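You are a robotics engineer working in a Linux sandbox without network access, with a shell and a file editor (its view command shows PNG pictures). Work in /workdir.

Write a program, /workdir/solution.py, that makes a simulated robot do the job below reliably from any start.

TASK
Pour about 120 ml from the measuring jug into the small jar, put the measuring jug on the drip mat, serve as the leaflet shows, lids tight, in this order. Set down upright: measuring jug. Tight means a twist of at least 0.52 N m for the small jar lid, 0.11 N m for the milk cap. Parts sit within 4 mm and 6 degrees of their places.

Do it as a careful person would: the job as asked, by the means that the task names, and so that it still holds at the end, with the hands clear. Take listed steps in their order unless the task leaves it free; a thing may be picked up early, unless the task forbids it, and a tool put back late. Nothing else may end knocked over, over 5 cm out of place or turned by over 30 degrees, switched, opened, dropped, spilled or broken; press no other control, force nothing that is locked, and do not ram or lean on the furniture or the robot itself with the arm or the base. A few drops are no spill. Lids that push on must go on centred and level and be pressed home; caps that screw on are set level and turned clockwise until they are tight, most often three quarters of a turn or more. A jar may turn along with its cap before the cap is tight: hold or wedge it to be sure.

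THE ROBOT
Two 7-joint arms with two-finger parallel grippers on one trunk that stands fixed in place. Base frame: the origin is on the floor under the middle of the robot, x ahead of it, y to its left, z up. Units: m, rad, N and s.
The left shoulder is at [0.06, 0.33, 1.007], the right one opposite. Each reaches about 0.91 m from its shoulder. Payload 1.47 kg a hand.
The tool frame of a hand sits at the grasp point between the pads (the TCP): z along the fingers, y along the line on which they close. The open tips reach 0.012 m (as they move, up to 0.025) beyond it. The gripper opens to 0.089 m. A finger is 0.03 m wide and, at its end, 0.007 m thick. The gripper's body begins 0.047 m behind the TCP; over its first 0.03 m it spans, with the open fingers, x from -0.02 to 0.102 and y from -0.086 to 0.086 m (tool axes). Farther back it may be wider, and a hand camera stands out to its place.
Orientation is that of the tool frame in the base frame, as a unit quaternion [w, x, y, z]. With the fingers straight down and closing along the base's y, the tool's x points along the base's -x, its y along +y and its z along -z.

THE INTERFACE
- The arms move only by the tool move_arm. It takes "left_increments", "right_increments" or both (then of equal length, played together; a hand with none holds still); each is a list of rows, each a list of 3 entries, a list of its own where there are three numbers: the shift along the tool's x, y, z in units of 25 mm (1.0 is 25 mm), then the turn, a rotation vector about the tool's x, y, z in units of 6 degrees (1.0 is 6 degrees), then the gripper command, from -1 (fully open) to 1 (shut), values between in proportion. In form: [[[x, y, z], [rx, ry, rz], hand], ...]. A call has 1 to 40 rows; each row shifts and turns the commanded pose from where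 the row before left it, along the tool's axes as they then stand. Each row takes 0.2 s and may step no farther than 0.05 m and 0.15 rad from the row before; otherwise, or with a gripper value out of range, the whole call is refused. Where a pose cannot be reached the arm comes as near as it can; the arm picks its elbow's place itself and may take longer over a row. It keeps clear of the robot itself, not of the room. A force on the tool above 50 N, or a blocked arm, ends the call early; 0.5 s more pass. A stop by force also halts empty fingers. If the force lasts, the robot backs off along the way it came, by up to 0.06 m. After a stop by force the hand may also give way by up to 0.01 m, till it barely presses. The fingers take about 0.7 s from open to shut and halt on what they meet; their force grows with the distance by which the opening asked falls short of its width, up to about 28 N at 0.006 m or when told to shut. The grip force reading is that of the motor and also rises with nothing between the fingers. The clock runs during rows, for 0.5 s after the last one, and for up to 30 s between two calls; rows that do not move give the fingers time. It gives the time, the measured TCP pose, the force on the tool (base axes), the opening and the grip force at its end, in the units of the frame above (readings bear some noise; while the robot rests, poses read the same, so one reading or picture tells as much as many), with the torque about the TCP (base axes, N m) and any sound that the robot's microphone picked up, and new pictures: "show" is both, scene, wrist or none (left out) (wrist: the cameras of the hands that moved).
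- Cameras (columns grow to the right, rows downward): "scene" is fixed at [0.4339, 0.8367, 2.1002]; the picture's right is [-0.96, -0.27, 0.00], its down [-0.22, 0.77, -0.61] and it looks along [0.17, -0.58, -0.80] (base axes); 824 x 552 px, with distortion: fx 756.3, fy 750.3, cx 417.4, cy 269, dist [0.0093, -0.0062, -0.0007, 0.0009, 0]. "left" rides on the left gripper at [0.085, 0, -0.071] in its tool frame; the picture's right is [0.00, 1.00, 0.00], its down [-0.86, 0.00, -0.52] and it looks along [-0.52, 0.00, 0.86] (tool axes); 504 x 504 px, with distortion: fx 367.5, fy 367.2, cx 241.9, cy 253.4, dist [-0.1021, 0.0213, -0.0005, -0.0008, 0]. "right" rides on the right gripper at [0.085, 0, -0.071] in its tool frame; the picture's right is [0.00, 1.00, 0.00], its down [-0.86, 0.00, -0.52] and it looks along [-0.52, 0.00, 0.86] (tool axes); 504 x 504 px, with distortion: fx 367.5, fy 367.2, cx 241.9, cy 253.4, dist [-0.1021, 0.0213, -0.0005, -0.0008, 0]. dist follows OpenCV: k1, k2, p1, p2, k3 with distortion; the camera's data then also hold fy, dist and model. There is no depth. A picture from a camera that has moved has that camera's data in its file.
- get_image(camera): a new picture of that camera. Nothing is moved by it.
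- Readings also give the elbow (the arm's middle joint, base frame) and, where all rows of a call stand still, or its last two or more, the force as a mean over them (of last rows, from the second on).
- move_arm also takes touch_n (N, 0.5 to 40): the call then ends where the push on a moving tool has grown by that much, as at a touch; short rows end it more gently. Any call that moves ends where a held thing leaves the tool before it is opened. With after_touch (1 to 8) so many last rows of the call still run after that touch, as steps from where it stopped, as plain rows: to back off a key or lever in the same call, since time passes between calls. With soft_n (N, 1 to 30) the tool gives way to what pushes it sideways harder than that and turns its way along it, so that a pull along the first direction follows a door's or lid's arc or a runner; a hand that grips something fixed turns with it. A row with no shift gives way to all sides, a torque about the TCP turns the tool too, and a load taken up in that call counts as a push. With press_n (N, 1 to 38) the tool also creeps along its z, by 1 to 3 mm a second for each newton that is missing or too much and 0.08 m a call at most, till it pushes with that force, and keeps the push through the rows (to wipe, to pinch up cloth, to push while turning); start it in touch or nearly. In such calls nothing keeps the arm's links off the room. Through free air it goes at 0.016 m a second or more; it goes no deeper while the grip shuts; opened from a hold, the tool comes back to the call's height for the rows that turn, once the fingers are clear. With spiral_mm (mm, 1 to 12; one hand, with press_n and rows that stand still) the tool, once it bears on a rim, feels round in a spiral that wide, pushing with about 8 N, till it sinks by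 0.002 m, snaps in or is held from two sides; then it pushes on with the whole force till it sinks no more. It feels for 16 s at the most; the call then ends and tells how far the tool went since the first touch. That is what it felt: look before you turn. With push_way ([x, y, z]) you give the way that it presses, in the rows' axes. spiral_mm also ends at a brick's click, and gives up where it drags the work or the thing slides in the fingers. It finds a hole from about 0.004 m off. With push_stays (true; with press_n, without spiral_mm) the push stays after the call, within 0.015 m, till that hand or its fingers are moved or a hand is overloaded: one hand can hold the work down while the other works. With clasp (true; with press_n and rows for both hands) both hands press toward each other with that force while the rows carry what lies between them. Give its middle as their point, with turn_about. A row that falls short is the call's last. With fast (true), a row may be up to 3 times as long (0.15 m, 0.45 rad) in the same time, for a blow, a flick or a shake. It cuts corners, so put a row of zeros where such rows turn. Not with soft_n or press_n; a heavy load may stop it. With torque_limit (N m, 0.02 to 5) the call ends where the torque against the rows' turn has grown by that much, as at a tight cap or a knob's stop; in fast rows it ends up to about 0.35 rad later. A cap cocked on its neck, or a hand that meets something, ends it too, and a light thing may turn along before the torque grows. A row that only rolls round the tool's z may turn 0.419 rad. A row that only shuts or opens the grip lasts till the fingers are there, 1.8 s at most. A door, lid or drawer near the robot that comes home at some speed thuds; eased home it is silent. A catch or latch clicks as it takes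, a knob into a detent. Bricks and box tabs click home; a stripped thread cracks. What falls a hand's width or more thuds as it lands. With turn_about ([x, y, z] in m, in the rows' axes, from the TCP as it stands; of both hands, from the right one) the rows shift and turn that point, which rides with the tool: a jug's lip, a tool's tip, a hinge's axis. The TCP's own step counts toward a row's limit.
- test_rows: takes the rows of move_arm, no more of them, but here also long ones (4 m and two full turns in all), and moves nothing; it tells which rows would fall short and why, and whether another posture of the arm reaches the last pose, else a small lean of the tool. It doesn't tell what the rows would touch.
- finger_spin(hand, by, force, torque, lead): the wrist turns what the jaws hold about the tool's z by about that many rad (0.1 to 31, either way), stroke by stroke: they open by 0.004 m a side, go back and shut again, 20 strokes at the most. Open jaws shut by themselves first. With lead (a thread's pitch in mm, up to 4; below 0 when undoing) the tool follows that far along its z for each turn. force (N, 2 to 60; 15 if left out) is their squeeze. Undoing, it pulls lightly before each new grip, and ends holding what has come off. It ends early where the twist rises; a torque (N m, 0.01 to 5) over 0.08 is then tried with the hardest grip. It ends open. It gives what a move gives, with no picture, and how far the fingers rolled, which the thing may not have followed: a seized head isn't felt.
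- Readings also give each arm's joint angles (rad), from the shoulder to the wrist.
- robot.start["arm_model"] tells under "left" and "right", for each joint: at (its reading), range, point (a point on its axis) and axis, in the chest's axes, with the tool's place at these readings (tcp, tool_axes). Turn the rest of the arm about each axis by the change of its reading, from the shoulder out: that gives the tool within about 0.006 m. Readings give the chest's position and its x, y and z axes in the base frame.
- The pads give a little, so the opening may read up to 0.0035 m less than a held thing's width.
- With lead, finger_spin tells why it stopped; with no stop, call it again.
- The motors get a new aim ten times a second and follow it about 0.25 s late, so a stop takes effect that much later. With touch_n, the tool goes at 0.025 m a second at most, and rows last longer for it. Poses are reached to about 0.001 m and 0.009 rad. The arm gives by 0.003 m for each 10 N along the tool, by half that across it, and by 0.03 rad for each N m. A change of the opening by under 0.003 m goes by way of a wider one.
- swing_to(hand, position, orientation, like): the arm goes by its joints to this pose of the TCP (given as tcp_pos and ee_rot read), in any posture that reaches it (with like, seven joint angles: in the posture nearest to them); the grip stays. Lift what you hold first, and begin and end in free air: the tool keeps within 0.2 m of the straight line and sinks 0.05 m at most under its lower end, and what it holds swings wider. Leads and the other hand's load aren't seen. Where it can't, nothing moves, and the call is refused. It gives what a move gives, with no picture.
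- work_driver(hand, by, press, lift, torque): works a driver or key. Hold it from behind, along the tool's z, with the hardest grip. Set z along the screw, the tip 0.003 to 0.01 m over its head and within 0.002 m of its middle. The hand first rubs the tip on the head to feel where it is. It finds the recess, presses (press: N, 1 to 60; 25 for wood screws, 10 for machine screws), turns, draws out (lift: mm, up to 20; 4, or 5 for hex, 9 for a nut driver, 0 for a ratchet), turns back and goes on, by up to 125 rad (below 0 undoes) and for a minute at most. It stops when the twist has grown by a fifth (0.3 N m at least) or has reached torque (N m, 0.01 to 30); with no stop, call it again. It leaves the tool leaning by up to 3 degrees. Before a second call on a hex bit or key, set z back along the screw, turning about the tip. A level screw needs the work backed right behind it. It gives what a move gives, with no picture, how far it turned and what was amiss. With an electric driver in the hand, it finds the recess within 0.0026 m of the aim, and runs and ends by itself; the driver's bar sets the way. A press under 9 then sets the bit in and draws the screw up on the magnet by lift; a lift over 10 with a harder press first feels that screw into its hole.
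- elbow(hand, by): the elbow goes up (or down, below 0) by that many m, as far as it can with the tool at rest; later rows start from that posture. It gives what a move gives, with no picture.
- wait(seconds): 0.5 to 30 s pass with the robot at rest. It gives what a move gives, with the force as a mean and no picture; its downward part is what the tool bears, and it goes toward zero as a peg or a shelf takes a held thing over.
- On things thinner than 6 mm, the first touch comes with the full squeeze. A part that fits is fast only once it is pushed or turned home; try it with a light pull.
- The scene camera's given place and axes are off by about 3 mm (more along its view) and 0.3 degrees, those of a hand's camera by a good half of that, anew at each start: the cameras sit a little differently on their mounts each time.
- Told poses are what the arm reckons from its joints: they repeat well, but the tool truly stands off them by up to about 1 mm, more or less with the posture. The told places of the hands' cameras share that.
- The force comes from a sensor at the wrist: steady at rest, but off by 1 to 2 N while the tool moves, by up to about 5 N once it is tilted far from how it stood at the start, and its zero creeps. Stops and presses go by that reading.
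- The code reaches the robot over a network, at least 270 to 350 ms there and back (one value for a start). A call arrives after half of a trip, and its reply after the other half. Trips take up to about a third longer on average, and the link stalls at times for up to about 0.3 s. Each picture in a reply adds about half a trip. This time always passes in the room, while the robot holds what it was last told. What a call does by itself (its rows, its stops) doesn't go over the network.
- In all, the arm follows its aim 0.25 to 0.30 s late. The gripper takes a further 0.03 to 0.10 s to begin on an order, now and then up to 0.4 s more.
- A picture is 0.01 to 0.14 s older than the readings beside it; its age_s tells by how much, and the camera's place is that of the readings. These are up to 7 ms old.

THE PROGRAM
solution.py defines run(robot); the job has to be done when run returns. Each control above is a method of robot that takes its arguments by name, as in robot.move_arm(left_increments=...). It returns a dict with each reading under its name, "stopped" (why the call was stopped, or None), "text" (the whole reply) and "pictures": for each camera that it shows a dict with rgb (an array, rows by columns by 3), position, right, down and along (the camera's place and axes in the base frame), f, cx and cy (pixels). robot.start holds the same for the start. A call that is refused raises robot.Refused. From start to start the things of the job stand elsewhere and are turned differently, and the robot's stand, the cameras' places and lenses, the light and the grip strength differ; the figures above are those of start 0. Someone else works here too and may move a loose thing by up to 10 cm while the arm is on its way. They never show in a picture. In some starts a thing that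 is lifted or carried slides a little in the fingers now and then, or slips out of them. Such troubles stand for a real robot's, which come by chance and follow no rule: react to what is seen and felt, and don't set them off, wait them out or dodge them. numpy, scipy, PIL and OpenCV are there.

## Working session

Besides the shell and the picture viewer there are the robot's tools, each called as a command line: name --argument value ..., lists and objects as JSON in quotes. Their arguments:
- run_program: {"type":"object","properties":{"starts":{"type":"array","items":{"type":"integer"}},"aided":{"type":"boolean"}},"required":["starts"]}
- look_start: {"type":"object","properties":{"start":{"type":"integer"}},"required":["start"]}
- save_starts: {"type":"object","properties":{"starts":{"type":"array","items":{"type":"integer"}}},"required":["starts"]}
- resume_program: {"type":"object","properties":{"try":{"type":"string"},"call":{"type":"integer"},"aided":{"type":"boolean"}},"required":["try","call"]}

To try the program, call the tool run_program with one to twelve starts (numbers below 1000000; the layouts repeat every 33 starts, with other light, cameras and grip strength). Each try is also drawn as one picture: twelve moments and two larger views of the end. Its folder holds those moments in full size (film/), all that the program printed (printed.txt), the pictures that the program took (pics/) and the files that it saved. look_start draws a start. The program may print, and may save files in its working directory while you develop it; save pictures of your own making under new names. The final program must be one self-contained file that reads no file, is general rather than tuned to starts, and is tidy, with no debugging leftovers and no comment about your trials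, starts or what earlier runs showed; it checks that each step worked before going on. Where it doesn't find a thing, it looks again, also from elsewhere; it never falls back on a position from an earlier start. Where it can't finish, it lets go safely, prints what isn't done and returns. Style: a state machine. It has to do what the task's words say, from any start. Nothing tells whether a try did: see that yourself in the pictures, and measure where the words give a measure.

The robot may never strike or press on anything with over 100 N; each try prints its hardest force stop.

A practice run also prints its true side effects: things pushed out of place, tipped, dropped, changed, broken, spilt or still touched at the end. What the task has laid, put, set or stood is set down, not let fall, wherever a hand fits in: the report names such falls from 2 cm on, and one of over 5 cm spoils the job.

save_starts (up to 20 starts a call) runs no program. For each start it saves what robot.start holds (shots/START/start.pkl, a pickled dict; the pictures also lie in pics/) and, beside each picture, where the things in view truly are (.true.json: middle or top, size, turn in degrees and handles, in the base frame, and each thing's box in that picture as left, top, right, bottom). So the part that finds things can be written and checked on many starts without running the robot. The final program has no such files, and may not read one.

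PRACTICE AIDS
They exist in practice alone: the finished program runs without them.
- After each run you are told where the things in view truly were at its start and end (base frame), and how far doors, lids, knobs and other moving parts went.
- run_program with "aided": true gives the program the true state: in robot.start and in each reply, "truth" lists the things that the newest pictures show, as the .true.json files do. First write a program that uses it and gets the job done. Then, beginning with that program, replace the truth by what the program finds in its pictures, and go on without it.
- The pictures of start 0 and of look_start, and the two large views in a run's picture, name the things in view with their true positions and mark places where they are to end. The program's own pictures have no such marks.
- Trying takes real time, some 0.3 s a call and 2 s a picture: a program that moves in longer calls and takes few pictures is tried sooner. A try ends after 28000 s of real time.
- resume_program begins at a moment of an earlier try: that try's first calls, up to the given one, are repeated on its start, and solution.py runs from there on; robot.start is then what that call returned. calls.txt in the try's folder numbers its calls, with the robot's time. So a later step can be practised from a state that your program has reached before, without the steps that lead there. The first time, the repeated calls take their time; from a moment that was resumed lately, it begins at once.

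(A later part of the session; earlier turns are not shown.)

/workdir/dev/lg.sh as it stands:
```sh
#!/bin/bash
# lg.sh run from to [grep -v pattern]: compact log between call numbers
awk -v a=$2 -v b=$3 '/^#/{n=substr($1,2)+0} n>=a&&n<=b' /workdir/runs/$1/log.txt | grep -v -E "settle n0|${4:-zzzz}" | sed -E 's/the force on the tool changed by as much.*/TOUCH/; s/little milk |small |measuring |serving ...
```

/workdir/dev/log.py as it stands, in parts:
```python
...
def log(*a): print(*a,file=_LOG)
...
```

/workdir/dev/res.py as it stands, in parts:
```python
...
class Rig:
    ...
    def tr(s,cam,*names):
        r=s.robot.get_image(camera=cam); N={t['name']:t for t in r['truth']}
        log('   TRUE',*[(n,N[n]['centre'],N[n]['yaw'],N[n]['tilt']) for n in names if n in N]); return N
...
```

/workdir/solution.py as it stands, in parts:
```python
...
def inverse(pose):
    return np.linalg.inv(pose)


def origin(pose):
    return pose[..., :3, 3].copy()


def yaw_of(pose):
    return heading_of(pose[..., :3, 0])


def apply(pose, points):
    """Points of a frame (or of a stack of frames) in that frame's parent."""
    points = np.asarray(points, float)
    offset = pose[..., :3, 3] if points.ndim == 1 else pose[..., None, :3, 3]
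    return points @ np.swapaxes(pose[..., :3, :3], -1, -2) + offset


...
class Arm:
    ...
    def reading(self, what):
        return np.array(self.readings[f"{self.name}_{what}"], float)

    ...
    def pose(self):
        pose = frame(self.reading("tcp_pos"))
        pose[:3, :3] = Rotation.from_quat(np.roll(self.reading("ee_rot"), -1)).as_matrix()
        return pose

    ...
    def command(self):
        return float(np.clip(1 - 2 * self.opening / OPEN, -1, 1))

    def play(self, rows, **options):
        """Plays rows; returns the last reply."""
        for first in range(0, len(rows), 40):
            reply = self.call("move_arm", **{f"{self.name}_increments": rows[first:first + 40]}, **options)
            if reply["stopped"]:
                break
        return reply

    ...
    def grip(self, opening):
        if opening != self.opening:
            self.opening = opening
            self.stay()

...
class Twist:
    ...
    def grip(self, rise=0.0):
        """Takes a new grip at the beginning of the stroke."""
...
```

```bash
cd /workdir; cat src/30_motion.py
```

```text
# ------------------------------------------------------------------------------------------------- motion

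class Setback(Exception):
    """A step did not work out; the state machine looks again and has another go."""


class Plan:
    """One of several offered strokes, with the postures along it and its cost."""

    def __init__(self, arm, index, stroke, trail, cost):
        self.arm, self.index, self.stroke, self.cost = arm, index, stroke, cost
        self.trail, self.first, self.last = trail, trail[0], trail[-1]

    def space(self, hand):
        """Centres and radii of balls that cover all the room that the arm takes up in this stroke."""
        centres, radii = self.arm.outline(self.trail[np.linspace(0, len(self.trail) - 1, 5).astype(int)], hand)
        return centres.reshape(-1, 3), np.tile(radii, len(centres))


class Arm:
    """Plans and makes the moves of one arm so that it stays clear of the room and of the other arm.

    held is the thing in the hand, hold its pose in the tool frame, and grasp the way it was taken.
    While the hand is at close quarters with something, way_out is the shift that gets it clear.
    """

    def __init__(self, robot, name, readings):
        self.robot, self.name, self.readings = robot, name, readings
        self.model = ArmModel(robot.start["arm_model"][name], robot.start["chest position"][2] * Z)
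        self.other = None
        self.opening, self.settled = OPEN, True
        self.held = self.hold = self.grasp = self.way_out = None
        self.sounds = ""
        self.random = np.random.default_rng(0)

    def reading(self, what):
        return np.array(self.readings[f"{self.name}_{what}"], float)

    @property
    def posture(self):
        return self.reading("joint angles")

    @property
    def width(self):
        return float(self.reading("width"))

    @property
    def pose(self):
        pose = frame(self.reading("tcp_pos"))
        pose[:3, :3] = Rotation.from_quat(np.roll(self.reading("ee_rot"), -1)).as_matrix()
        return pose

    def hand(self):
        """Balls round the gripper as it is now and round what it holds."""
        balls = hand_balls([self.width])
        return np.concatenate([balls, self.held.balls(self.hold)]) if self.held else balls

    def outline(self, posture=None, hand=None):
        """Centres and radii of all balls round this arm."""
        hand = self.hand() if hand is None else hand
        centres = self.model.centres(self.posture if posture is None else posture, hand)
        return centres, np.concatenate([self.model.balls, hand])[:, 3]

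    # Planning

    def gaps(self, postures, hand, blocks, other=None, margin=0.0):
        """Free distance of every ball in each posture from the room, the other arm and the arm itself."""
        centres, radii = self.outline(postures, hand)
        gaps = distance_to(blocks, centres) - radii
        other = self.other.outline() if other is None else other
        gaps = np.minimum(gaps, distance_to_balls(*other, centres) - radii - BODY_MARGIN) - margin
        links = np.concatenate([self.model.links, np.full(len(hand), TOOL)])
        for outer, inner in ((links >= 5, links <= 2), (links == TOOL, (links == 3) | (links == 4))):
            outer = outer & (radii > 0.012)
            apart = norm(centres[..., outer, None, :] - centres[..., None, inner, :]) - radii[inner]
            gaps[..., outer] = np.minimum(gaps[..., outer], apart.min(-1) - radii[outer] + ARM_MARGIN)
        return gaps

    @staticmethod
    def crowding(gaps, balls):
        """Cost of being near to things; infinite on contact."""
        cost = np.sqrt(np.exp(-2 * np.maximum(gaps, 0) / balls[:, 4]).sum(-1))
        return np.where(gaps.min(-1) > 0, 3 * cost, np.inf)

    def effort(self, postures, hand, blocks, other=None):
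        balls = np.concatenate([self.model.balls, hand])
        return self.model.strain(postures) + self.crowding(self.gaps(postures, hand, blocks, other), balls)

    def rate(self, strokes, hand, blocks, costs=0.0, other=None, near=None, breadth=60):
        """Plans for those of the strokes (lists of key poses) that the arm can make, the best first."""
        strokes = np.array(strokes)
        if not len(strokes):
            return []
        near = self.posture if near is None else near
        paths = densify(strokes)
        costs = np.zeros(len(strokes)) + costs
        other = self.other.outline() if other is None else other
        palm = hand[:len(PALM_BALLS)]
        first_guess = costs + np.maximum(
            self.crowding(distance_to(blocks, apply(paths, hand[:, :3])) - hand[:, 3], hand),
            self.crowding(distance_to_balls(*other, apply(paths, palm[:, :3])) - palm[:, 3] - BODY_MARGIN, palm)).max(1)
        free = np.flatnonzero(np.isfinite(first_guess))
        postures, owner = self.model.solve(strokes[free, -1])
        owner = free[owner]
        score = first_guess[owner] + self.model.strain(postures) + 0.15 * norm(postures - near)
        postures, owner = self.shortlist(postures, owner, score, breadth, 30)
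        score = costs[owner] + self.effort(postures, hand, blocks, other) + 0.15 * norm(postures - near)
        postures, owner = self.shortlist(postures, owner, score, breadth, 4)
        if not len(owner):
            return []
        trails = self.model.track(postures, paths[owner, ::-1])[:, ::-1]
        whole = np.isfinite(self.model.strain(trails)).all(1)
        trails, owner = trails[whole], owner[whole]
        score = costs[owner] + self.effort(trails, hand, blocks, other).max(1) + 0.15 * norm(trails[:, 0] - near)
        plans = {}
        for i in np.argsort(score):
            if np.isfinite(score[i]) and owner[i] not in plans:
                plans[owner[i]] = Plan(self, owner[i], strokes[owner[i]], trails[i], score[i])
        return list(plans.values())

    @staticmethod
    def shortlist(postures, owner, score, owners, each):
        """The best few clearly different postures of each of the best owners."""
        order = np.argsort(score)
        order = order[np.isfinite(score[order])]
        cells = np.column_stack([owner[order], np.round(postures[order][:, [0, 2, 4]] / 0.45)])
        order = order[np.sort(np.unique(cells, axis=0, return_index=True)[1])]
        best = list(dict.fromkeys(owner[order]))[:owners]
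        keep = np.array([i for number in best for i in order[owner[order] == number][:each]], int)
        return postures[keep], owner[keep]

    def swingable(self, starts, ends, upright):
        """Whether straight joint moves keep the tool near its straight way, and the load upright."""
        tools = self.model.tool(np.linspace(starts, ends, 7))
        places = origin(tools)
        straying = norm(places - np.linspace(places[0], places[-1], 7)).max(0)
        sinking = np.minimum(places[0, :, 2], places[-1, :, 2]) - places[..., 2].min(0)
        axis, limit = upright or (Z, 180)
        return (straying < 0.15) & (sinking < 0.035) & ((tools[..., 2, :3] @ axis).min(0) >= np.cos(np.radians(limit)))

    def swing_cost(self, start, end, hand, blocks, floor):
        """Cost of a straight joint move; infinite if it is not clear."""
        span = abs(end - start).max()
        shares = np.linspace(0, 1, int(np.clip(span / 0.05, 7, 50)))[:, None]
        margin = SWING_MARGIN * min(span / 0.6, 1) * np.sqrt(4 * shares * (1 - shares))
        gaps = self.gaps(start + shares * (end - start), hand, blocks, margin=margin) - floor
        return 1 + span + self.crowding(gaps, np.concatenate([self.model.balls, hand])).max()

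    def exits(self, posture, hand, blocks, floor):
        """The postures that straight moves of the tool lead to out of close quarters, and what these moves cost."""
        tool, lengths = self.model.tool(posture), np.arange(1, 13) * 0.015
        home, aside = unit(self.model.shoulder - origin(tool)), self.model.side * Y
        ways = unit(np.array([Z, -tool[:3, 2], Z + home, 0.4 * Z + aside]))
        paths = np.array([[shifted(tool, length * way) for length in lengths] for way in ways])
        trails = self.model.track(np.tile(posture, (len(ways), 1)), paths)
        strides = abs(np.diff(trails, axis=1, prepend=np.tile(posture, (len(ways), 1, 1)))).max(2)
        sound = np.isfinite(self.model.strain(trails)) & (strides < 0.17)
        crowding = np.full(sound.shape, np.inf)
        gaps = self.gaps(np.vstack([posture, trails[sound]]), hand, blocks) - floor
        here, *crowding[sound] = self.crowding(gaps, np.concatenate([self.model.balls, hand]))
        costs = (0.6 + 5 * lengths + np.maximum.accumulate(np.maximum(crowding - here, 0), 1))[:, 2::3]
        return np.vstack([posture, trails[:, 2::3][np.isfinite(costs)]]), np.append(0.01, costs[np.isfinite(costs)])

    def route(self, goal, blocks, upright, count):
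        """Postures to swing through, from an exit of this posture to an exit of the goal; or None.

        upright is an axis of the tool and how far it may lean. Of the swings between count stopovers, only
        those on the most promising way are checked, until a way turns out clear.
        """
        start, hand = self.posture, self.hand()
        floor = np.minimum(self.gaps(np.array([start, goal]), hand, blocks).min(0) - 0.002, 0)
        (first, out), (last, home) = (self.exits(end, hand, blocks, floor) for end in (start, goal))
        stops = self.stopovers(start, goal, count, upright is None)
        nodes = np.concatenate([first, stops[self.effort(np.vstack([start, stops]), hand, blocks)[1:] < 4], last])
        i, j = np.triu_indices(len(nodes), 1)
        costs = np.full((len(nodes) + 2,) * 2, np.inf)
        costs[i, j] = costs[j, i] = np.where(self.swingable(nodes[i], nodes[j], upright),
                                             1.8 + abs(nodes[i] - nodes[j]).max(1), np.inf)
        costs[-2, :len(first)], costs[-2 - len(last):-2, -1] = out, home
        checked, failures, clear = np.zeros(costs.shape, bool), np.zeros(len(costs)), []
        while checked.sum() < 3 * count and len(clear) < 8:
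            doubts = 0.5 * np.sqrt(np.outer(failures, failures)) + 0.1 * np.add.outer(failures, failures)
            totals, previous = dijkstra(costs + doubts * ~checked, indices=len(nodes), return_predecessors=True)
            if totals[-1] >= min((cost for cost, _ in clear), default=np.inf) - 0.01:
                break
            way = [len(nodes) + 1]
            while way[0] != len(nodes):
                way.insert(0, previous[way[0]])
            for a, b in zip(way[1:], way[2:-1]):
                if not checked[a, b]:
                    cost = self.swing_cost(nodes[a], nodes[b], hand, blocks, floor)
                    failures[[a, b]] += cost > costs[a, b] + 0.5
                    costs[a, b], checked[a, b] = cost, True
            if np.isfinite(costs[way[:-1], way[1:]].sum()):
                clear.append((costs[way[:-1], way[1:]].sum(), way[1:-1]))
        return nodes[min(clear)[1]] if clear else None

    def stopovers(self, start, goal, count, may_tip):
        """Postures that hold the tool somewhere above the way between two postures."""
        a, b = self.model.tool(np.array([start, goal]))
        shares = np.clip(self.random.uniform(-0.15, 1.15, count), 0, 1)
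        between = start + shares[:, None] * (goal - start)
        poses = np.array([blend(a, b, share) for share in shares])
        swung = self.model.tool(between)
        for i, pose in enumerate(poses):
            turn = swung[i, :3, :3] @ pose[:3, :3].T
            if not may_tip:
                turn = spin(Z * np.arctan2(turn[1, 0] - turn[0, 1], turn[0, 0] + turn[1, 1]))
            pose[:3, :3] = turn @ pose[:3, :3]
        poses = shifted(poses, self.random.uniform([-0.15, -0.15, 0.02], [0.08, 0.15, 0.28], (count, 3)))
        postures, owner = self.model.solve(poses)
        return self.shortlist(postures, owner, norm(postures - between[owner]), count, 1)[0]

    # Moving

    def call(self, control, **arguments):
        before = self.pose
        reply = getattr(self.robot, control)(**arguments)
        self.readings.update(reply)
        self.sounds += str(reply.get("heard", ""))
        self.settled = norm(origin(self.pose) - origin(before)) < 0.0015 and norm(turn_between(before, self.pose)) < 0.01
        return reply

    def settle(self):
        """Lets the arm come to rest after a move."""
        if not self.settled:
            self.call("wait", seconds=0.5)

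    def travel(self, goal, blocks, upright=None):
        """Swings to a posture; tells whether there was a way."""
        if abs(goal - self.posture).max() < 0.02:
            return True
        routes = (self.route(goal, blocks, upright, count) for count in (30, 100))
        stops = next((route for route in routes if route is not None), None)
        if stops is None:
            return False
        self.glide(stops[0])
        for posture in stops[1:]:
            pose = self.model.tool(posture)
            quaternion = np.roll(Rotation.from_matrix(pose[:3, :3]).as_quat(), 1)
            try:
                reply = self.call("swing_to", hand=self.name, position=origin(pose).tolist(),
                                  orientation=quaternion.tolist(), like=posture.tolist())
            except self.robot.Refused:
                return False
            if reply["stopped"]:
                raise Setback(f"the {self.name} arm was stopped on its way: {reply['stopped']}")
        self.glide(goal)
        return True

    def glide(self, posture):
        """Moves the tool straight to where a posture has it."""
        if norm(origin(self.model.tool(posture)) - origin(self.pose)) > 0.012:
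            self.move(self.model.tool(posture))

    def command(self):
        return float(np.clip(1 - 2 * self.opening / OPEN, -1, 1))

    def play(self, rows, **options):
        """Plays rows; returns the last reply."""
        for first in range(0, len(rows), 40):
            reply = self.call("move_arm", **{f"{self.name}_increments": rows[first:first + 40]}, **options)
            if reply["stopped"]:
                break
        return reply

    def rows_through(self, poses, step, turn):
        rows, at = [], self.pose
        for pose in poses:
            count = steps_between(at, pose, step, turn)
            shift, twist = (origin(pose) - origin(at)) / count, turn_between(at, pose) / count
            for i in range(count):
                axes = at[:3, :3] @ spin(twist * i)
                rows.append([(shift @ axes / 0.025).tolist(), (np.degrees(twist) / 6).tolist(), self.command()])
            at = pose
        return rows

    def probe(self, *poses, step=0.02, turn=0.12, **options):
        """Moves the tool in straight lines through poses; the move may be stopped on the way."""
        return self.play(self.rows_through(poses, step, turn), **options)

    def move(self, *poses, **options):
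        """A straight move that has to run to its end."""
        reply = self.probe(*poses, **options)
        if reply["stopped"]:
            raise Setback(f"the {self.name} hand was stopped: {reply['stopped']}")
        return reply

    def stay(self, rows=1, **options):
        return self.play([[[0, 0, 0], [0, 0, 0], self.command()]] * rows, **options)

    def grip(self, opening):
        if opening != self.opening:
            self.opening = opening
            self.stay()

    def withdraw(self):
        if self.way_out is not None:
            way_out, self.way_out = self.way_out, None
            self.move(shifted(self.pose, way_out), step=0.01)

    def check_grip(self):
        if self.held and self.width < max(self.grasp.width - 0.008, self.grasp.width / 2):
            raise Setback(f"the {self.held.name} slipped out of the fingers")
```

```bash
cd /workdir; grep -E "open_jar/turn|^!!|open_jar/probe|open_jar.*touch_n=4" runs/014_start137/log.txt | cut -c1-140 | head -60; for s in 133 135 138 141 146 151 152 154 159 160 162; do echo == $s; grep -E "open_jar/turn" runs/014_start$s/log.txt | cut -c1-140 | head -3; done
```

```text
#88 183.1 l open_jar/turn n18 [0.3714,0.0243,1.0082] [-6.8,-1.5,0.1] [-0.01,0.2,-0.8] 0.0634 22.2 y127.9  
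#94 197.0 l open_jar/turn n18 [0.372,0.0245,1.0083] [-7.3,-1.6,0.2] [0.01,0.24,-0.84] 0.0637 22.5 y128.3  
#100 210.5 l open_jar/turn n18 [0.3714,0.0255,1.0079] [-7.1,-2.3,0.4] [-0.07,0.28,-0.88] 0.0637 22.4 y127.8  
#106 224.4 l open_jar/turn n18 [0.3722,0.0253,1.0081] [-6.4,-2.1,-0.1] [0.0,0.2,-0.86] 0.0637 22.6 y128.3  
#112 238.6 l open_jar/turn n18 [0.3717,0.0245,1.0081] [-6.8,-1.9,0.1] [-0.05,0.25,-0.88] 0.0637 22.9 y128.0  
#118 251.7 l open_jar/turn n18 [0.3712,0.0249,1.0084] [-7.5,-2.1,-0.2] [-0.02,0.25,-0.86] 0.0634 22.2 y128.2  
#124 265.7 l open_jar/turn n18 [0.3722,0.0246,1.0078] [-6.5,-1.7,0.4] [-0.05,0.15,-0.87] 0.0637 22.1 y128.0  
#130 279.5 l open_jar/turn n18 [0.3719,0.0247,1.0086] [-7.4,-2.0,0.3] [-0.06,0.22,-0.89] 0.0637 22.6 y128.2  
#136 293.3 l open_jar/turn n18 [0.3719,0.0238,1.0083] [-7.1,-1.8,0.1] [-0.1,0.27,-0.93] 0.0637 22.0 y128.0  
#142 307.2 l open_jar/turn n18 [0.3717,0.0243,1.008] [-6.0,-3.0,-0.3] [-0.06,0.25,-0.87] 0.0634 21.6 y128.0  
#148 320.9 l open_jar/turn n18 [0.3726,0.0233,1.0087] [-6.6,-3.2,0.5] [-0.06,0.24,-0.88] 0.0637 22.1 y128.0  
!! open_jar: the closed jar is in doubt: its lid does not come off
#185 414.2 l open_jar/turn n18 [0.3667,0.0214,1.0085] [-7.8,-0.6,2.0] [-0.12,0.37,-0.89] 0.0637 23.7 y-51.4  
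#191 427.9 l open_jar/turn n18 [0.3663,0.0227,1.0095] [-6.1,-1.3,0.3] [-0.16,0.28,-0.89] 0.0637 22.3 y-51.7  
#197 441.2 l open_jar/turn n18 [0.3674,0.0224,1.0086] [-6.0,-2.5,-0.4] [-0.18,0.25,-0.83] 0.0637 23.2 y-51.6  
#203 454.8 l open_jar/turn n18 [0.3672,0.0226,1.0089] [-5.4,-2.1,-0.2] [-0.22,0.29,-0.75] 0.0637 22.4 y-51.0  
#209 467.9 l open_jar/turn n18 [0.3673,0.0229,1.009] [-5.5,-2.3,-0.6] [-0.18,0.25,-0.79] 0.064 23.1 y-51.4  
#215 481.7 l open_jar/turn n18 [0.3679,0.0221,1.009] [-6.7,-2.0,-0.6] [-0.1,0.16,-0.78] 0.0637 23.2 y-51.3  
#221 495.2 l open_jar/turn n18 [0.3666,0.0232,1.0081] [-5.5,-2.5,-0.4] [-0.12,0.24,-0.82] 0.0637 22.9 y-51.3  
#227 508.8 l open_jar/turn n18 [0.3673,0.0219,1.0088] [-5.1,-1.9,-0.3] [-0.15,0.26,-0.79] 0.0637 23.1 y-51.5  
#233 522.0 l open_jar/turn n18 [0.3669,0.0223,1.0086] [-5.2,-2.1,-0.4] [-0.16,0.21,-0.78] 0.0637 22.9 y-50.9  
#239 535.1 l open_jar/turn n18 [0.3669,0.0222,1.0085] [-6.6,-0.9,-0.4] [-0.25,0.25,-0.82] 0.0637 22.5 y-51.3  
#245 548.4 l open_jar/turn n18 [0.3675,0.0219,1.0092] [-5.5,-2.0,-0.6] [-0.16,0.18,-0.76] 0.0637 23.2 y-51.5  
!! open_jar: the closed jar is in doubt: its lid does not come off
#286 624.3 l open_jar/turn n18 [0.3661,0.0167,1.0086] [-1.3,-0.3,-0.4] [0.39,-0.07,-0.11] 0.0634 22.0 y144.9  
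#292 635.7 l open_jar/turn n9 [0.3672,0.0161,1.0201] [-2.0,1.2,-0.2] [-0.03,0.05,-0.08] 0.0627 23.3 y144.8  
#298 646.6 l open_jar/turn n9 [0.3664,0.0164,1.0211] [-0.1,0.4,-0.6] [0.02,0.07,-0.09] 0.0634 23.9 y144.8  
#299 648.1 l open_jar n7 touch_n=4 [0.3664,0.0166,1.022] [-0.4,0.5,-1.9] [-0.01,-0.02,-0.06] 0.0634 24.1 y144.7 the force on the tool change
#305 659.3 l open_jar/turn n9 [0.3677,0.0157,1.0228] [-0.4,0.6,-0.4] [0.0,-0.01,-0.05] 0.0637 23.5 y145.3  
#306 661.6 l open_jar n7 touch_n=4 [0.3674,0.0159,1.0339] [-0.2,-0.1,-0.6] [0.02,0.0,-0.05] 0.0637 23.5 y145.1  
!! tighten_lid: the closed jar is in doubt: the fingers shut to 0 mm
!! tighten_lid: the closed jar is in doubt: the fingers shut to 0 mm
!! tighten_lid: the closed jar is in doubt: the fingers shut to 0 mm
!! tighten_lid: the closed jar is in doubt: the fingers shut to 0 mm
!! tighten_lid: the closed jar is in doubt: the fingers shut to 0 mm
!! tighten_lid: the closed jar is in doubt: the fingers shut to 0 mm
!! tighten_lid: the closed jar is in doubt: the fingers shut to 0 mm
!! Not done: small jar, jar lid, milk bottle, milk cap, syrup vial, cork, straw, stirrer, order tag
== 133
#74 158.4 l open_jar/turn n18 [0.3546,-0.1594,1.0099] [3.8,1.5,-0.1] [-0.14,-0.09,-0.22] 0.0629 22.6 y-5.2  
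#80 169.4 l open_jar/turn n9 [0.3529,-0.1606,1.0204] [2.0,2.2,0.9] [-0.06,-0.04,-0.06] 0.0629 23.8 y-5.2  
#86 180.5 l open_jar/turn n9 [0.353,-0.1608,1.0215] [1.2,1.9,0.6] [-0.01,-0.05,-0.02] 0.0632 23.7 y-5.0  
== 135
#71 159.3 l open_jar/turn n18 [0.4745,0.0303,1.0092] [-3.2,2.2,0.8] [0.17,-0.03,-0.08] 0.0627 27.2 y114.9  
#77 170.6 l open_jar/turn n9 [0.4744,0.0294,1.0206] [-1.1,0.4,0.0] [0.03,-0.02,-0.05] 0.0627 27.9 y115.0  
#83 181.9 l open_jar/turn n9 [0.4747,0.0292,1.0214] [-3.1,1.7,0.8] [0.02,0.02,-0.05] 0.0632 28.5 y115.0  
== 138
#77 159.9 l open_jar/turn n18 [0.4222,-0.1089,1.0104] [2.6,1.3,3.7] [0.4,0.24,-0.08] 0.0632 27.5 y9.8  
#83 172.6 l open_jar/turn n9 [0.4221,-0.1089,1.0206] [0.3,0.5,0.2] [0.0,0.02,-0.03] 0.0628 27.9 y9.9  
#89 183.3 l open_jar/turn n9 [0.4221,-0.1092,1.0215] [0.9,1.0,0.3] [-0.05,0.05,-0.04] 0.0632 28.2 y9.9  
== 141
#60 134.7 r open_jar/turn n18 [0.4239,0.0779,1.0103] [1.3,2.9,1.4] [0.16,-0.03,-0.05] 0.0632 27.6 y70.2  
#66 146.4 r open_jar/turn n9 [0.4247,0.0772,1.02] [-1.4,3.2,-0.3] [0.17,0.11,-0.07] 0.0629 27.9 y70.0  
#72 157.7 r open_jar/turn n9 [0.4249,0.0776,1.0212] [-1.1,2.1,1.4] [0.1,0.04,-0.07] 0.0632 27.6 y69.6  
== 146
#73 153.7 l open_jar/turn n18 [0.4711,0.0423,1.0093] [-3.4,2.6,0.2] [0.18,-0.09,-0.06] 0.0628 26.0 y115.2  
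#79 165.7 l open_jar/turn n9 [0.4716,0.0412,1.0207] [-0.9,-1.7,-0.6] [-0.05,-0.06,-0.03] 0.0628 27.7 y115.0  
#85 176.5 l open_jar/turn n9 [0.4712,0.0411,1.0218] [-0.5,-1.9,2.7] [0.08,0.01,-0.07] 0.0633 27.5 y115.0  
== 151
#77 157.6 l open_jar/turn n18 [0.425,-0.1088,1.0116] [2.5,1.2,1.2] [0.01,-0.12,-0.05] 0.0632 26.5 y9.8  
#83 169.7 l open_jar/turn n9 [0.4244,-0.1088,1.0216] [2.7,0.1,2.3] [-0.1,-0.06,-0.05] 0.0627 27.9 y10.3  
#89 180.8 l open_jar/turn n9 [0.4248,-0.1085,1.0222] [0.5,2.2,3.3] [0.01,0.0,-0.08] 0.0632 27.6 y10.2  
== 152
#66 137.5 l open_jar/turn n18 [0.3575,-0.1581,1.0095] [2.0,2.2,0.7] [-0.11,0.02,-0.14] 0.0627 26.4 y-5.4  
#72 148.8 l open_jar/turn n9 [0.3564,-0.1583,1.0207] [-0.9,4.4,1.0] [-0.08,-0.1,-0.07] 0.0627 28.0 y-4.8  
#78 160.4 l open_jar/turn n9 [0.3568,-0.1586,1.0219] [-0.3,3.8,0.5] [-0.06,-0.04,-0.07] 0.0633 27.8 y-4.9  
== 154
#68 155.5 l open_jar/turn n18 [0.374,0.0396,1.0087] [-1.8,2.1,-0.2] [0.14,-0.26,-0.07] 0.0633 24.9 y114.9  
#74 166.3 l open_jar/turn n9 [0.3754,0.039,1.0212] [-3.2,-0.6,0.9] [0.0,-0.01,-0.07] 0.0629 27.7 y114.7  
#80 176.7 l open_jar/turn n9 [0.3743,0.0393,1.0216] [-0.9,-1.0,-0.1] [-0.05,-0.12,-0.05] 0.0633 27.6 y115.0  
== 159
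#72 155.8 l open_jar/turn n18 [0.3752,-0.0503,1.0096] [3.0,-0.4,-0.1] [-0.02,-0.17,-0.06] 0.0629 24.7 y-5.3  
#78 167.4 l open_jar/turn n9 [0.375,-0.0512,1.0205] [0.9,0.4,0.1] [0.05,-0.07,-0.02] 0.0629 27.9 y-5.0  
#84 178.4 l open_jar/turn n9 [0.3753,-0.0509,1.022] [0.1,-0.2,-0.1] [0.04,0.0,-0.04] 0.0632 26.9 y-5.2  
== 160
#65 139.4 l open_jar/turn n18 [0.4748,-0.0178,1.0103] [-3.0,3.9,3.0] [0.24,0.04,-0.08] 0.0629 25.1 y100.1  
#71 151.4 l open_jar/turn n9 [0.4742,-0.0187,1.0211] [-0.1,0.2,0.1] [-0.06,0.1,-0.04] 0.0633 28.1 y100.2  
#77 162.4 l open_jar/turn n9 [0.4751,-0.0184,1.022] [-1.3,0.5,1.6] [0.05,0.1,-0.05] 0.0636 27.5 y100.2  
== 162
#80 170.5 l open_jar/turn n18 [0.4225,0.089,1.0091] [-1.5,1.1,0.1] [0.0,-0.05,-0.06] 0.0627 25.9 y100.0  
#86 181.7 l open_jar/turn n9 [0.4224,0.0891,1.02] [-0.1,-0.2,0.7] [-0.04,-0.01,-0.02] 0.0627 27.6 y100.0  
#92 192.6 l open_jar/turn n9 [0.4223,0.0887,1.0214] [-0.6,0.6,2.7] [-0.01,0.02,-0.04] 0.0632 27.7 y100.0  
```

```bash
cd /workdir; for d in runs/01[234]_start*; do printf "%s " $d; grep -E "squeeze/grip" $d/log.txt | awk '{print $(NF-1)}' | sort -n | awk '{a[NR]=$1}END{print a[int(NR*0.75)]}'; done | awk '{printf "%s:%s ", substr($1,6),$2}'; echo; dev/lg.sh 014_start137 255 300 | cut -c1-220; cat dev/res.py dev/main.py dev/log.py dev/build.sh
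```

```text
012_start10:27.9 012_start2:27.9 012_start22:27.8 012_start4:23.8 012_start5: 012_start6: 013_start114:28.1 013_start33:28.0 013_start50:28.1 013_start68:27.9 013_start71:28.1 013_start72:28.0 013_start85:24.1 013_start88:28.0 014_start133:24.0 014_start135:28.1 014_start137:24.0 014_start138:28.1 014_start141:28.0 014_start146:28.1 014_start151:28.0 014_start152:28.1 014_start154:28.2 014_start159:28.0 014_start160:27.9 014_start162:28.0 

#256 568.9 l go/go [.2893,.0163,1.0868] [-.3,.2,-.5] [-.04,-.03,-.03] .0884 .0 y179.9 | P28l | FIND closed jar 2p q0.66 h1 [.367 .016 .899] err(.9,-.2,-.6) yaw-.8 lean0.1/0 cpu1.1
#259 575.8 l go/go [.3672,.0167,1.0478] [-.4,.0,-.4] [.01,-.03,-.04] .0884 .0 y-179.8 
#260 577.1 l turn_jar/come_to_twist/grip n1 [.3671,.0167,1.0478] [-.3,.1,-.5] [.0,-.02,-.04] .0775 .0 y-179.8 | P29l | TRACK closed jar l0.63 c0.93 n1252 moved[-.7 -.1 -.3] err(.3,-.3,-.8) yaw-.3 lean0.0/0
#262 578.9 l turn_jar/come_to_twist/move n1 [.3664,.0166,1.0388] [-.3,.3,-.5] [-.03,-.02,-.03] .0775 .0 y179.8 
#263 580.9 l turn_jar/grip/reach_in n6 touch_n=7 [.3667,.0163,1.0132] [-.4,.2,-.5] [-.01,-.04,-.03] .0775 .0 y179.7 
#264 582.8 l grip/squeeze/grip n1 [.3668,.0164,1.0135] [-.1,-.1,-.4] [.02,-.02,-.03] .0627 23.8 y179.8 
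#265 584.0 l hold_jar/turn_jar/turn n2 [.3669,.0168,1.0135] [-.4,-.1,-.5] [-.01,-.03,-.05] .0627 23.5 y-165.4 
#267 586.7 l turn_jar/leave/grip n1 [.3669,.0168,1.0135] [-.2,.2,-.4] [-.02,-.01,-.04] .0779 .1 y-165.5 
#268 588.6 l leave/withdraw/move n5 [.3664,.0168,1.0584] [-.2,.1,-.4] [.0,-.02,-.04] .0779 .1 y-165.5 | P30l | TRACK closed jar l0.63 c0.87 n1179 moved[.1 .2 -.3] err(.4,-.2,-1.2) yaw-.1 lean0.0/0
#271 593.5 l travel/glide/move n5 [.3196,.065,1.1167] [.1,.4,-.7] [-.03,.04,-.04] .0779 .1 y-165.5 
#272 597.0 l leave_the_way/go [.1998,.6202,1.2202] [-.1,.0,-.5] [.0,.01,-.04] .0779 .0 y50.1 
#273 600.5 r go/go [.4102,-.0978,.981] [.4,.1,-5.1] [.71,.3,.06] .0317 .1 y111.6 
#274 601.8 r hold_jar/close_on/grip n1 [.4105,-.0983,.9811] [.4,.2,-5.2] [.71,.3,.05] .0416 .1 y111.5 | P31r | TRACK closed jar l0.69 c0.73 n1185 moved[-1. .6 .2] err(-.6,.4,-1.0) yaw-.6 lean0.0/0
#276 603.5 r hold_jar/close_on/move n1 [.4031,-.0841,.9762] [.6,.5,-5.0] [.68,.29,.09] .0416 .1 y109.3 
#277 606.2 r hold_jar/close_on/reach_in n9 touch_n=7 [.3884,-.0426,.9662] [.4,.3,-5.2] [.71,.28,.05] .0416 .1 y111.7 
#278 607.7 r close_on/squeeze/grip n1 [.3887,-.0429,.9661] [1.0,.0,-5.3] [.75,.32,.05] .0109 24.2 y111.5 
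#279 611.3 l go/go [.3657,.0584,1.0635] [-.3,.2,-.5] [.0,-.03,-.03] .0779 .1 y75.0 
#280 612.8 l travel/glide/move n3 [.3657,.0172,1.048] [-.3,.2,-.4] [-.02,-.02,-.05] .0779 .0 y75.0 | P32l | TRACK closed jar l0.71 c0.82 n1039 moved[1.4 -.9 -.2] err(.8,-.4,-1.2) yaw-1.1 lean0.0/0
#283 615.7 l open_jar/come_to_twist/move n1 [.3677,.0162,1.0387] [-.5,.0,-.3] [.0,-.05,-.03] .0779 .1 y75.0 
#284 617.8 l open_jar/grip/reach_in n6 touch_n=7 [.3675,.0169,1.0081] [-.4,.3,-.6] [-.01,-.04,-.04] .0779 .1 y75.0 
#285 619.7 l grip/squeeze/grip n1 [.3673,.0169,1.0084] [-.5,.2,-.5] [-.01,-.02,-.05] .0637 24.3 y75.0 
#286 624.3 l open_jar/turn n18 [.3661,.0167,1.0086] [-1.3,-.3,-.4] [.39,-.07,-.11] .0634 22.0 y144.9 
#287 625.6 l open_jar/grip/grip n1 [.3663,.0165,1.0088] [-.3,.0,-.4] [.01,-.02,-.04] .0779 .0 y144.8 
#288 628.2 l open_jar/grip/turn n9 [.3671,.0175,1.008] [-.4,.2,-.5] [-.01,-.03,-.05] .0779 .0 y74.9 
#290 631.2 l open_jar/grip/reach_in n3 touch_n=7 [.3671,.0167,1.0191] [-.3,.1,-.6] [.0,-.02,-.04] .0779 .0 y75.0 
#291 633.1 l grip/squeeze/grip n1 [.367,.0166,1.0191] [-.6,.2,-.5] [.0,-.03,-.07] .0627 24.0 y75.0 
#292 635.7 l open_jar/turn n9 [.3672,.0161,1.0201] [-2.0,1.2,-.2] [-.03,.05,-.08] .0627 23.3 y144.8 
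#293 637.0 l open_jar/grip/grip n1 [.3671,.0163,1.0201] [-.2,.0,-.5] [.01,-.01,-.06] .0779 .0 y144.8 
#294 639.6 l open_jar/grip/turn n9 [.3669,.0159,1.0199] [-.2,.0,-.4] [.01,.0,-.04] .0779 .0 y75.0 
#296 642.1 l open_jar/grip/reach_in n1 touch_n=7 [.3674,.0168,1.02] [-.4,.0,-.6] [.01,-.03,-.04] .0779 .1 y75.2 
#297 643.9 l grip/squeeze/grip n1 [.3671,.017,1.0202] [-.3,.3,-.5] [.0,-.01,-.05] .0634 24.0 y74.8 
#298 646.6 l open_jar/turn n9 [.3664,.0164,1.0211] [-.1,.4,-.6] [.02,.07,-.09] .0634 23.9 y144.8 
#299 648.1 l open_jar n7 touch_n=4 [.3664,.0166,1.022] [-.4,.5,-1.9] [-.01,-.02,-.06] .0634 24.1 y144.7 TOUCH
#300 649.4 l open_jar/grip/grip n1 [.3664,.0165,1.022] [-.1,-.1,-.4] [.02,.02,-.05] .0775 .1 y144.7 

import pickle
def fixstart(robot):
    if 'arm_model' not in robot.start: robot.start['arm_model']=ARMM
class Rig:
    def __init__(s,robot):
        fixstart(robot); s.robot=robot; rd=dict(robot.start); s.L,s.R=Arm(robot,'left',rd),Arm(robot,'right',rd); s.L.other=s.R; s.R.other=s.L; s.L.call('wait',seconds=.5)
    def tr(s,cam,*names):
        r=s.robot.get_image(camera=cam); N={t['name']:t for t in r['truth']}
        log('   TRUE',*[(n,N[n]['centre'],N[n]['yaw'],N[n]['tilt']) for n in names if n in N]); return N
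ARMM={"left": {"point": [[0.06, 0.33, 0.0], [0.06, 0.33, 0.0], [0.0059, 0.3785, 0.2838], [0.0427, 0.3435, 0.2969], [0.2527, 0.1424, 0.4939], [0.2527, 0.1424, 0.4939], [0.3077, 0.0898, 0.397]], "range": [[-3.05433, 3.05433], [-2.02458, 2.05949], [-3.05433, 3.05433], [-0.05236, 3.15905], [-3.05433, 3.05433], [-1.65806, 3.10669], [-3.05433, 3.05433]]}, "right": {"point": [[0.06, -0.33, 0.0], [0.06, -0.33, 0.0], [0.001, -0.3832, 0.282], [0.0396, -0.3506, 0.2963], [0.2277, -0.1937, 0.5479], [0.2277, -0.1937, 0.5479], [0.2859, -0.1448, 0.451]], "range": [[-3.05433, 3.05433], [-2.02458, 2.05949], [-3.05433, 3.05433], [-0.05236, 3.15905], [-3.05433, 3.05433], [-1.65806, 3.10669], [-3.05433, 3.05433]]}}

def _err(t,pose):
    n=TNAME.get(t.name,t.name)
    if n not in _NEW or pose is None: return '?'
    p=tpose(t,_TR); d=(apply(pose,Z*t.height/2)-apply(p,Z*t.height/2))*1000
    return '(%.1f,%.1f,%.1f)'%tuple(d)+(f' yaw{wrap(yaw_of(pose)-yaw_of(p)):.1f}' if len(t.turns)==1 else '')+f" lean{lean_of(pose):.1f}/{_TR[n]['tilt']}"
_track=Eyes.track
def _w(s,t,pics,pose):
    m=_track(s,t,pics,pose); log(f'   TRACK {t.name} l{m.lines:.2f} c{m.colours:.2f} n{m.length:.0f} moved{((origin(m.pose)-origin(pose))*1000).round(1)} err{_err(t,m.pose)}'); return m
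Eyes.track=_w
_inh=Eyes.in_hand
def _w(s,a,pic):
    h=_inh(s,a,pic); m=s.finder(a.held,pic).match(a.pose@h); log(f'   INHAND {a.held.name} l{m.lines:.2f} n{m.length:.0f} moved{((origin(h)-origin(a.hold))*1000).round(1)} {np.degrees(turn_between(a.hold,h)).round(1)} err{_err(a.held,a.pose@h)} was{_err(a.held,a.pose@a.hold)}'); return h
Eyes.in_hand=_w
_find=Eyes.find
def _w(s,t,pics,near=None):
    t0=time.process_time(); m=_find(s,t,pics,near); log(f'   FIND {t.name} {len(pics)}p',m and f'q{m.quality:.2f} h{m.handle_seen:d} {origin(m.pose).round(3)} err{_err(t,m.pose)}',f'cpu{time.process_time()-t0:.1f}'); return m
Eyes.find=_w
_surf=Eyes.surfaces
def _w(pic):
    c=_surf(pic); log(f'   LEVEL {FILLINGS[np.argmax(c)]} {c.max():.2f} tilt{_J[0].tilt:.1f} before{_J[0].poured}'); return c
Eyes.surfaces=staticmethod(_w)
_J=[]; _print=print
def print(*a,**k):
    if 'file' not in k: _print('!!',*a,file=_LOG); a=(f"[#{_N[0]} pic{_N[1]}]",)+a
    _print(*a,**k)
def run(robot):
    savestart(robot)
    try: _J.append(Job(robot)); _J[0].run()
    except TimeoutError: print('DEV TIME LIMIT; undone',_J[0].undone)
    except Exception: print(traceback.format_exc()[-900:])
    import resource; log('END cpu',round(time.process_time()),'real',round(time.time()-_T0),'MB',resource.getrusage(0).ru_maxrss//1000)

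import os,json,time,traceback,pickle
np.set_printoptions(precision=4,suppress=True,linewidth=170)
def startno(): return int(os.getcwd().split('start')[-1].split('_')[0])
_LOG=open('log.txt','w',buffering=1); _T0=time.time(); _N=[0,0]; _TR={}; _NEW=set()
def log(*a): print(*a,file=_LOG)
def _ctx(n=3): return '/'.join([f.name for f in traceback.extract_stack()[:-2] if f.name not in('play','probe','stay','run','<module>','main','_w','_run_code','_run_module_as_main','call','_call','_shoot')][-n:])
_call0=Arm.call
def _call(self,control,**k):
    _N[0]+=1
    if self.readings['time_s']>1500: raise TimeoutError
    try: r=_call0(self,control,**k)
    except self.robot.Refused as e: log('REFUSED',control,str(e)[:200]); raise
    h=self.name; n=len(k.get(h+'_increments',[]))
    ex={a:b for a,b in r.items() if not a.startswith(('left','right','chest','time_s','stop','text','pictures','truth','scene','arm_model'))}
    log(f"#{_N[0]} {r['time_s']:.1f} {h[0]} {_ctx()} n{n}",*[f'{a}={b:.3g}' for a,b in k.items() if a in('touch_n','press_n','torque_limit','spiral_mm')],*[str(r[h+'_'+a]).replace(' ','') for a in('tcp_pos','force','moment','width','grasp_force')],f"y{yaw_of(self.pose):.1f}",(r['stopped'] or '').split(': ',1)[-1][:60],ex or '',*[l for l in r['text'].split('\n') if any(w in l.lower() for w in('sound','click','thud','crack','heard','microph'))])
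    return r
Arm.call=_call
def _shoot(s,arm=None):
    name=arm.name if arm else 'scene'
    if arm: arm.settle()
    r=s.robot.get_image(camera=name); _N[0]+=1; _N[1]+=1; T={t['name']:t for t in r.get('truth',[])}; _TR.update(T); _NEW.clear(); _NEW.update(T)
    d=r['pictures'][name]; os.makedirs('rec',exist_ok=True)
    pickle.dump(dict(cam=name,data={k:v for k,v in d.items() if k!='rgb'},truth=T,ctx=_ctx(4),readings={k:v for k,v in s.arms[0].readings.items() if k.startswith(('left','right'))},
        poses={t.name:t.pose for t in THINGS},held={a.name:a.held and (a.held.name,a.hold) for a in s.arms}),open(f'rec/{_N[1]:03d}.pkl','wb'))
    log('PIC',_N[1],name,_ctx(),[k for k in r if k not in('pictures','truth','text')][:4] if _N[1]==1 else '')
    return s.develop(d,arm)
Eyes.shoot=_shoot
def savestart(robot):
    os.makedirs('rec',exist_ok=True); pickle.dump(dict(robot.start),open('rec/start.pkl','wb')); _TR.update({t['name']:t for t in robot.start.get('truth',[])})
#!/bin/bash
cd /workdir; if [ "$1" = final ]; then cat src/[0-9]*.py > solution.py; else cat src/[0-9]*.py dev/log.py dev/tpose.py dev/main.py $1 > solution.py; fi; python -m py_compile solution.py && wc -l solution.py
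```

```bash
cd /workdir; cat > dev/exp10.py <<'EOF'

def run(robot):
    g=Rig(robot); L,R=g.L,g.R
    L.opening=R.opening=0
    c=origin(L.pose).copy()
    def turn(a,pace=4):
        n=int(np.ceil(abs(a)/pace)); up=L.pose[2,:3]
        row=[[0,0,0],(up*a/n/6).tolist(),L.command()]
        L.play([row]*n,turn_about=apply(inverse(L.pose),np.append(c[:2],L.pose[2,3])).tolist())
        log('   R',R.reading('tcp_pos'),R.reading('force'),R.reading('moment'),R.width,R.reading('grasp_force'),round(yaw_of(R.pose),1))
    g.tr('scene','small jar','small jar lid')
    for i in range(12):
        turn(8)
        if i%2: g.tr('scene','small jar','small jar lid')
    L.grip(0.078); g.tr('scene','small jar','small jar lid')
EOF
cat src/[0-9]*.py dev/log.py dev/tpose.py dev/res.py dev/exp10.py > solution.py; cat dev/tpose.py; sed -n 84,90p runs/014_start137/calls.txt
```

```text
TNAME={'closed jar':'small jar','jar lid':'small jar lid','milk bottle':'little milk bottle','cork':'vial cork','straw':'steel straw','stirrer':'wooden stirrer'}
def tpose(th,T):
    t=T.get(TNAME.get(th.name,th.name))
    if t is None: return None
    c=np.array(t['centre'],float)
    if th in(JUG,JAR,CLOSED_JAR): c=c-(.016 if th is JUG else .0158)*direction(t['yaw'])
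    p=frame(c,t['yaw'])
    if t['tilt']>8: p=turned(p,p[:3,1],t['tilt'])
    return backed(p,(JAR if th is CLOSED_JAR else th).height/2)
84 173.0 s get_image
85 174.4 s move_arm
86 176.7 s move_arm
87 178.6 s move_arm
88 183.1 s move_arm
89 185.3 s move_arm
90 188.0 s move_arm
```

resume_program --try "014_start137" --call 87 --aided true

```text
start 137: the program ran to its end; ended at 201 s after 22 calls; force stops 0; side effects: cb jar is still touched; picture: runs/015_start137/film.png
truly, at the start (base frame, m): measuring jug middle [0.804, 0.215, 0.961], turned 136.0 degrees; small jar middle [0.417, -0.288, 0.951], turned -53.0 degrees; drip mat middle [0.804, 0.049, 0.903], turned 94.0 degrees; little milk bottle middle [0.379, 0.126, 0.937], turned 178.0 degrees; syrup vial middle [0.528, 0.206, 0.931], turned -90.0 degrees; steel straw middle [0.472, 0.002, 0.988], turned -90.0 degrees; wooden stirrer middle [0.472, -0.038, 0.983], turned -90.0 degrees; order tag middle [0.472, 0.084, 0.931], turned -90.0 degrees; small jar lid middle [0.408, -0.276, 0.998], turned -53.0 degrees; milk cap middle [0.556, 0.395, 0.907], turned 56.0 degrees; vial cork middle [0.538, 0.154, 0.91], turned 11.0 degrees; garnish holder middle [0.473, 0.166, 0.915], turned -90.0 degrees; pump collar middle [0.41, -0.1, 0.909], turned -84.0 degrees
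truly, at the end (base frame, m): measuring jug middle [0.804, 0.215, 0.961], turned 136.0 degrees; small jar middle [0.379, 0.012, 0.951], turned -76.0 degrees; drip mat middle [0.804, 0.049, 0.903], turned 94.0 degrees; little milk bottle middle [0.379, 0.126, 0.937], turned 178.0 degrees; syrup vial middle [0.528, 0.206, 0.931], turned -90.0 degrees; steel straw middle [0.472, 0.002, 0.988], turned -90.0 degrees; wooden stirrer middle [0.472, -0.038, 0.983], turned -90.0 degrees; order tag middle [0.472, 0.084, 0.931], turned -90.0 degrees; small jar lid middle [0.375, 0.027, 1.0], turned 9.0 degrees; milk cap middle [0.556, 0.395, 0.907], turned 56.0 degrees; vial cork middle [0.538, 0.154, 0.91], turned 11.0 degrees; pump collar middle [0.41, -0.1, 0.909], turned -84.0 degrees; garnish holder middle [0.473, 0.166, 0.915], turned -90.0 degrees; serving board middle [0.615, 0.13, 0.913], turned -90.0 degrees; waffle heat dial middle [0.632, -0.219, 0.964], turned to 0.0 degrees (shut 0.0, open 210.0); top counter unit drawer middle [0.552, -0.349, 0.779], slid to 0.0 (shut 0.0, open 0.475)
truly, parts that move: blender speed dial turns from 0 (shut) to 120 (open) degrees: 0 at the start, 0 to 0 on the way, 0 at the end; pulse key slides from 0 (shut) to 2 (open) mm: -0 at the start, -0 to -0 on the way, -0 at the end; frothing disc turns from 0 (shut) to 360 (open) degrees: 0 at the start, 0 to 0 on the way, 0 at the end; drive coupling turns from 0 (shut) to 360 (open) degrees: 0 at the start, 0 to 0 on the way, 0 at the end; waffle heat dial turns from 0 (shut) to 210 (open) degrees: 0 at the start, 0 to 0 on the way, 0 at the end; waffle iron lid turns from 0 (shut) to 86 (open) degrees: -0 at the start, -0 to -0 on the way, -0 at the end; top counter unit drawer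 slides from 0 (shut) to 475 (open) mm: 0 at the start, 0 to 0 on the way, 0 at the end; second counter unit drawer slides from 0 (shut) to 475 (open) mm: 0 at the start, 0 to 0 on the way, 0 at the end
```

```bash
cd /workdir; cat runs/015_start137/log.txt | cut -c1-170
```

```text
#1 179.9 l __init__ n0 [0.3749,0.0276,1.0088] [-1.7,0.4,0.8] [0.13,0.0,-0.01] 0.064 23.7 y59.7  
   TRUE ('small jar', [0.378, 0.012, 0.951], -75.0, 0) ('small jar lid', [0.374, 0.027, 0.998], -75.0, 0)
#2 181.8 l turn n2 [0.3736,0.0261,1.0085] [-4.4,1.0,1.3] [0.15,0.2,-0.5] 0.064 23.4 y66.5  
   R [ 0.3916 -0.0348  0.9693] [ 3.8 -0.7 -3.5] [0.5  0.07 0.34] 0.0116 23.4 -75.0
#3 183.1 l turn n2 [0.3744,0.0275,1.0088] [-4.3,4.1,0.8] [0.13,0.06,-0.52] 0.0627 22.1 y74.7  
   R [ 0.3918 -0.0364  0.969 ] [ 3.7 -3.4 -3.7] [0.61 0.16 0.42] 0.0116 23.8 -75.1
   TRUE ('small jar', [0.377, 0.009, 0.951], -71.0, 1) ('small jar lid', [0.373, 0.024, 0.999], -71.0, 1)
#4 184.9 l turn n2 [0.3723,0.0256,1.009] [-9.1,1.1,2.8] [-0.01,0.38,-0.86] 0.0627 21.5 y81.9  
   R [ 0.3943 -0.0363  0.9696] [ 9.1 -1.1 -3.5] [0.4  0.   0.39] 0.0135 24.4 -74.7
#5 186.3 l turn n2 [0.3714,0.0252,1.0089] [-10.3,1.5,3.1] [0.04,0.48,-0.97] 0.0627 21.9 y89.4  
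   R [ 0.3951 -0.0368  0.9695] [10.5 -1.5 -3.5] [ 0.41 -0.06  0.42] 0.0139 24.1 -74.8
   TRUE ('small jar', [0.377, 0.006, 0.952], -63.0, 2) ('small jar lid', [0.371, 0.02, 0.999], -58.0, 2)
#6 188.0 l turn n2 [0.3721,0.0255,1.0091] [-10.9,1.6,3.6] [0.08,0.58,-0.7] 0.0627 21.5 y98.2  
   R [ 0.3952 -0.0373  0.9693] [ 9.6 -2.2 -3.5] [ 0.36 -0.07  0.18] 0.0139 23.8 -75.2
#7 189.4 l turn n2 [0.376,0.0278,1.0089] [-3.6,4.7,0.8] [0.33,-0.05,-0.08] 0.0627 21.3 y107.8  
   R [ 0.392  -0.0372  0.9685] [ 3.7 -4.9 -3.5] [ 0.24  0.28 -0.01] 0.0109 23.6 -76.5
   TRUE ('small jar', [0.38, 0.008, 0.951], -76.0, 1) ('small jar lid', [0.377, 0.023, 0.999], -40.0, 1)
#8 191.2 l turn n2 [0.376,0.0273,1.009] [-4.5,5.2,1.0] [0.36,-0.03,-0.08] 0.0627 20.8 y115.7  
   R [ 0.3925 -0.0374  0.9685] [ 4.6 -5.3 -3.5] [ 0.25  0.26 -0.04] 0.0109 23.8 -76.8
#9 192.5 l turn n2 [0.3755,0.0274,1.0092] [-4.4,3.5,1.1] [0.26,-0.13,-0.08] 0.0627 21.4 y123.5  
   R [ 0.3924 -0.0371  0.9686] [ 4.5 -4.1 -3.5] [ 0.21  0.36 -0.09] 0.0109 24.2 -77.0
   TRUE ('small jar', [0.381, 0.008, 0.951], -76.0, 1) ('small jar lid', [0.378, 0.023, 0.999], -24.0, 1)
#10 194.2 l turn n2 [0.3751,0.0274,1.0093] [-4.4,3.3,1.1] [0.36,-0.03,-0.08] 0.0627 21.6 y131.5  
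   R [ 0.3924 -0.037   0.9687] [ 4.5 -3.6 -3.5] [ 0.17  0.27 -0.09] 0.0109 24.4 -76.8
#11 195.5 l turn n2 [0.3753,0.0271,1.0095] [-5.7,2.9,1.6] [0.31,-0.02,-0.08] 0.0627 21.6 y139.8  
   R [ 0.3926 -0.0369  0.9689] [ 5.  -3.6 -3.4] [ 0.16  0.31 -0.16] 0.0109 23.7 -77.1
   TRUE ('small jar', [0.382, 0.008, 0.951], -76.0, 1) ('small jar lid', [0.379, 0.024, 0.999], -8.0, 1)
#12 197.2 l turn n2 [0.3749,0.0269,1.0095] [-5.1,2.5,1.2] [0.24,-0.05,-0.07] 0.0627 21.6 y147.5  
   R [ 0.3925 -0.0366  0.9689] [ 5.  -3.  -3.6] [ 0.23  0.27 -0.15] 0.0112 23.3 -77.0
#13 198.5 l turn n2 [0.3755,0.0266,1.0096] [-7.5,2.0,3.4] [0.37,-0.02,-0.08] 0.0627 21.9 y155.6  
   R [ 0.3929 -0.0365  0.969 ] [ 6.1 -2.3 -3.6] [ 0.17  0.36 -0.21] 0.0112 23.9 -77.2
   TRUE ('small jar', [0.382, 0.009, 0.951], -77.0, 1) ('small jar lid', [0.379, 0.024, 1.0], 8.0, 1)
#14 200.3 l grip n1 [0.3765,0.0262,1.0094] [-0.2,-0.5,-0.2] [0.07,-0.02,0.0] 0.0779 0.1 y155.6  
   TRUE ('small jar', [0.379, 0.012, 0.951], -76.0, 0) ('small jar lid', [0.375, 0.027, 1.0], 9.0, 0)
```

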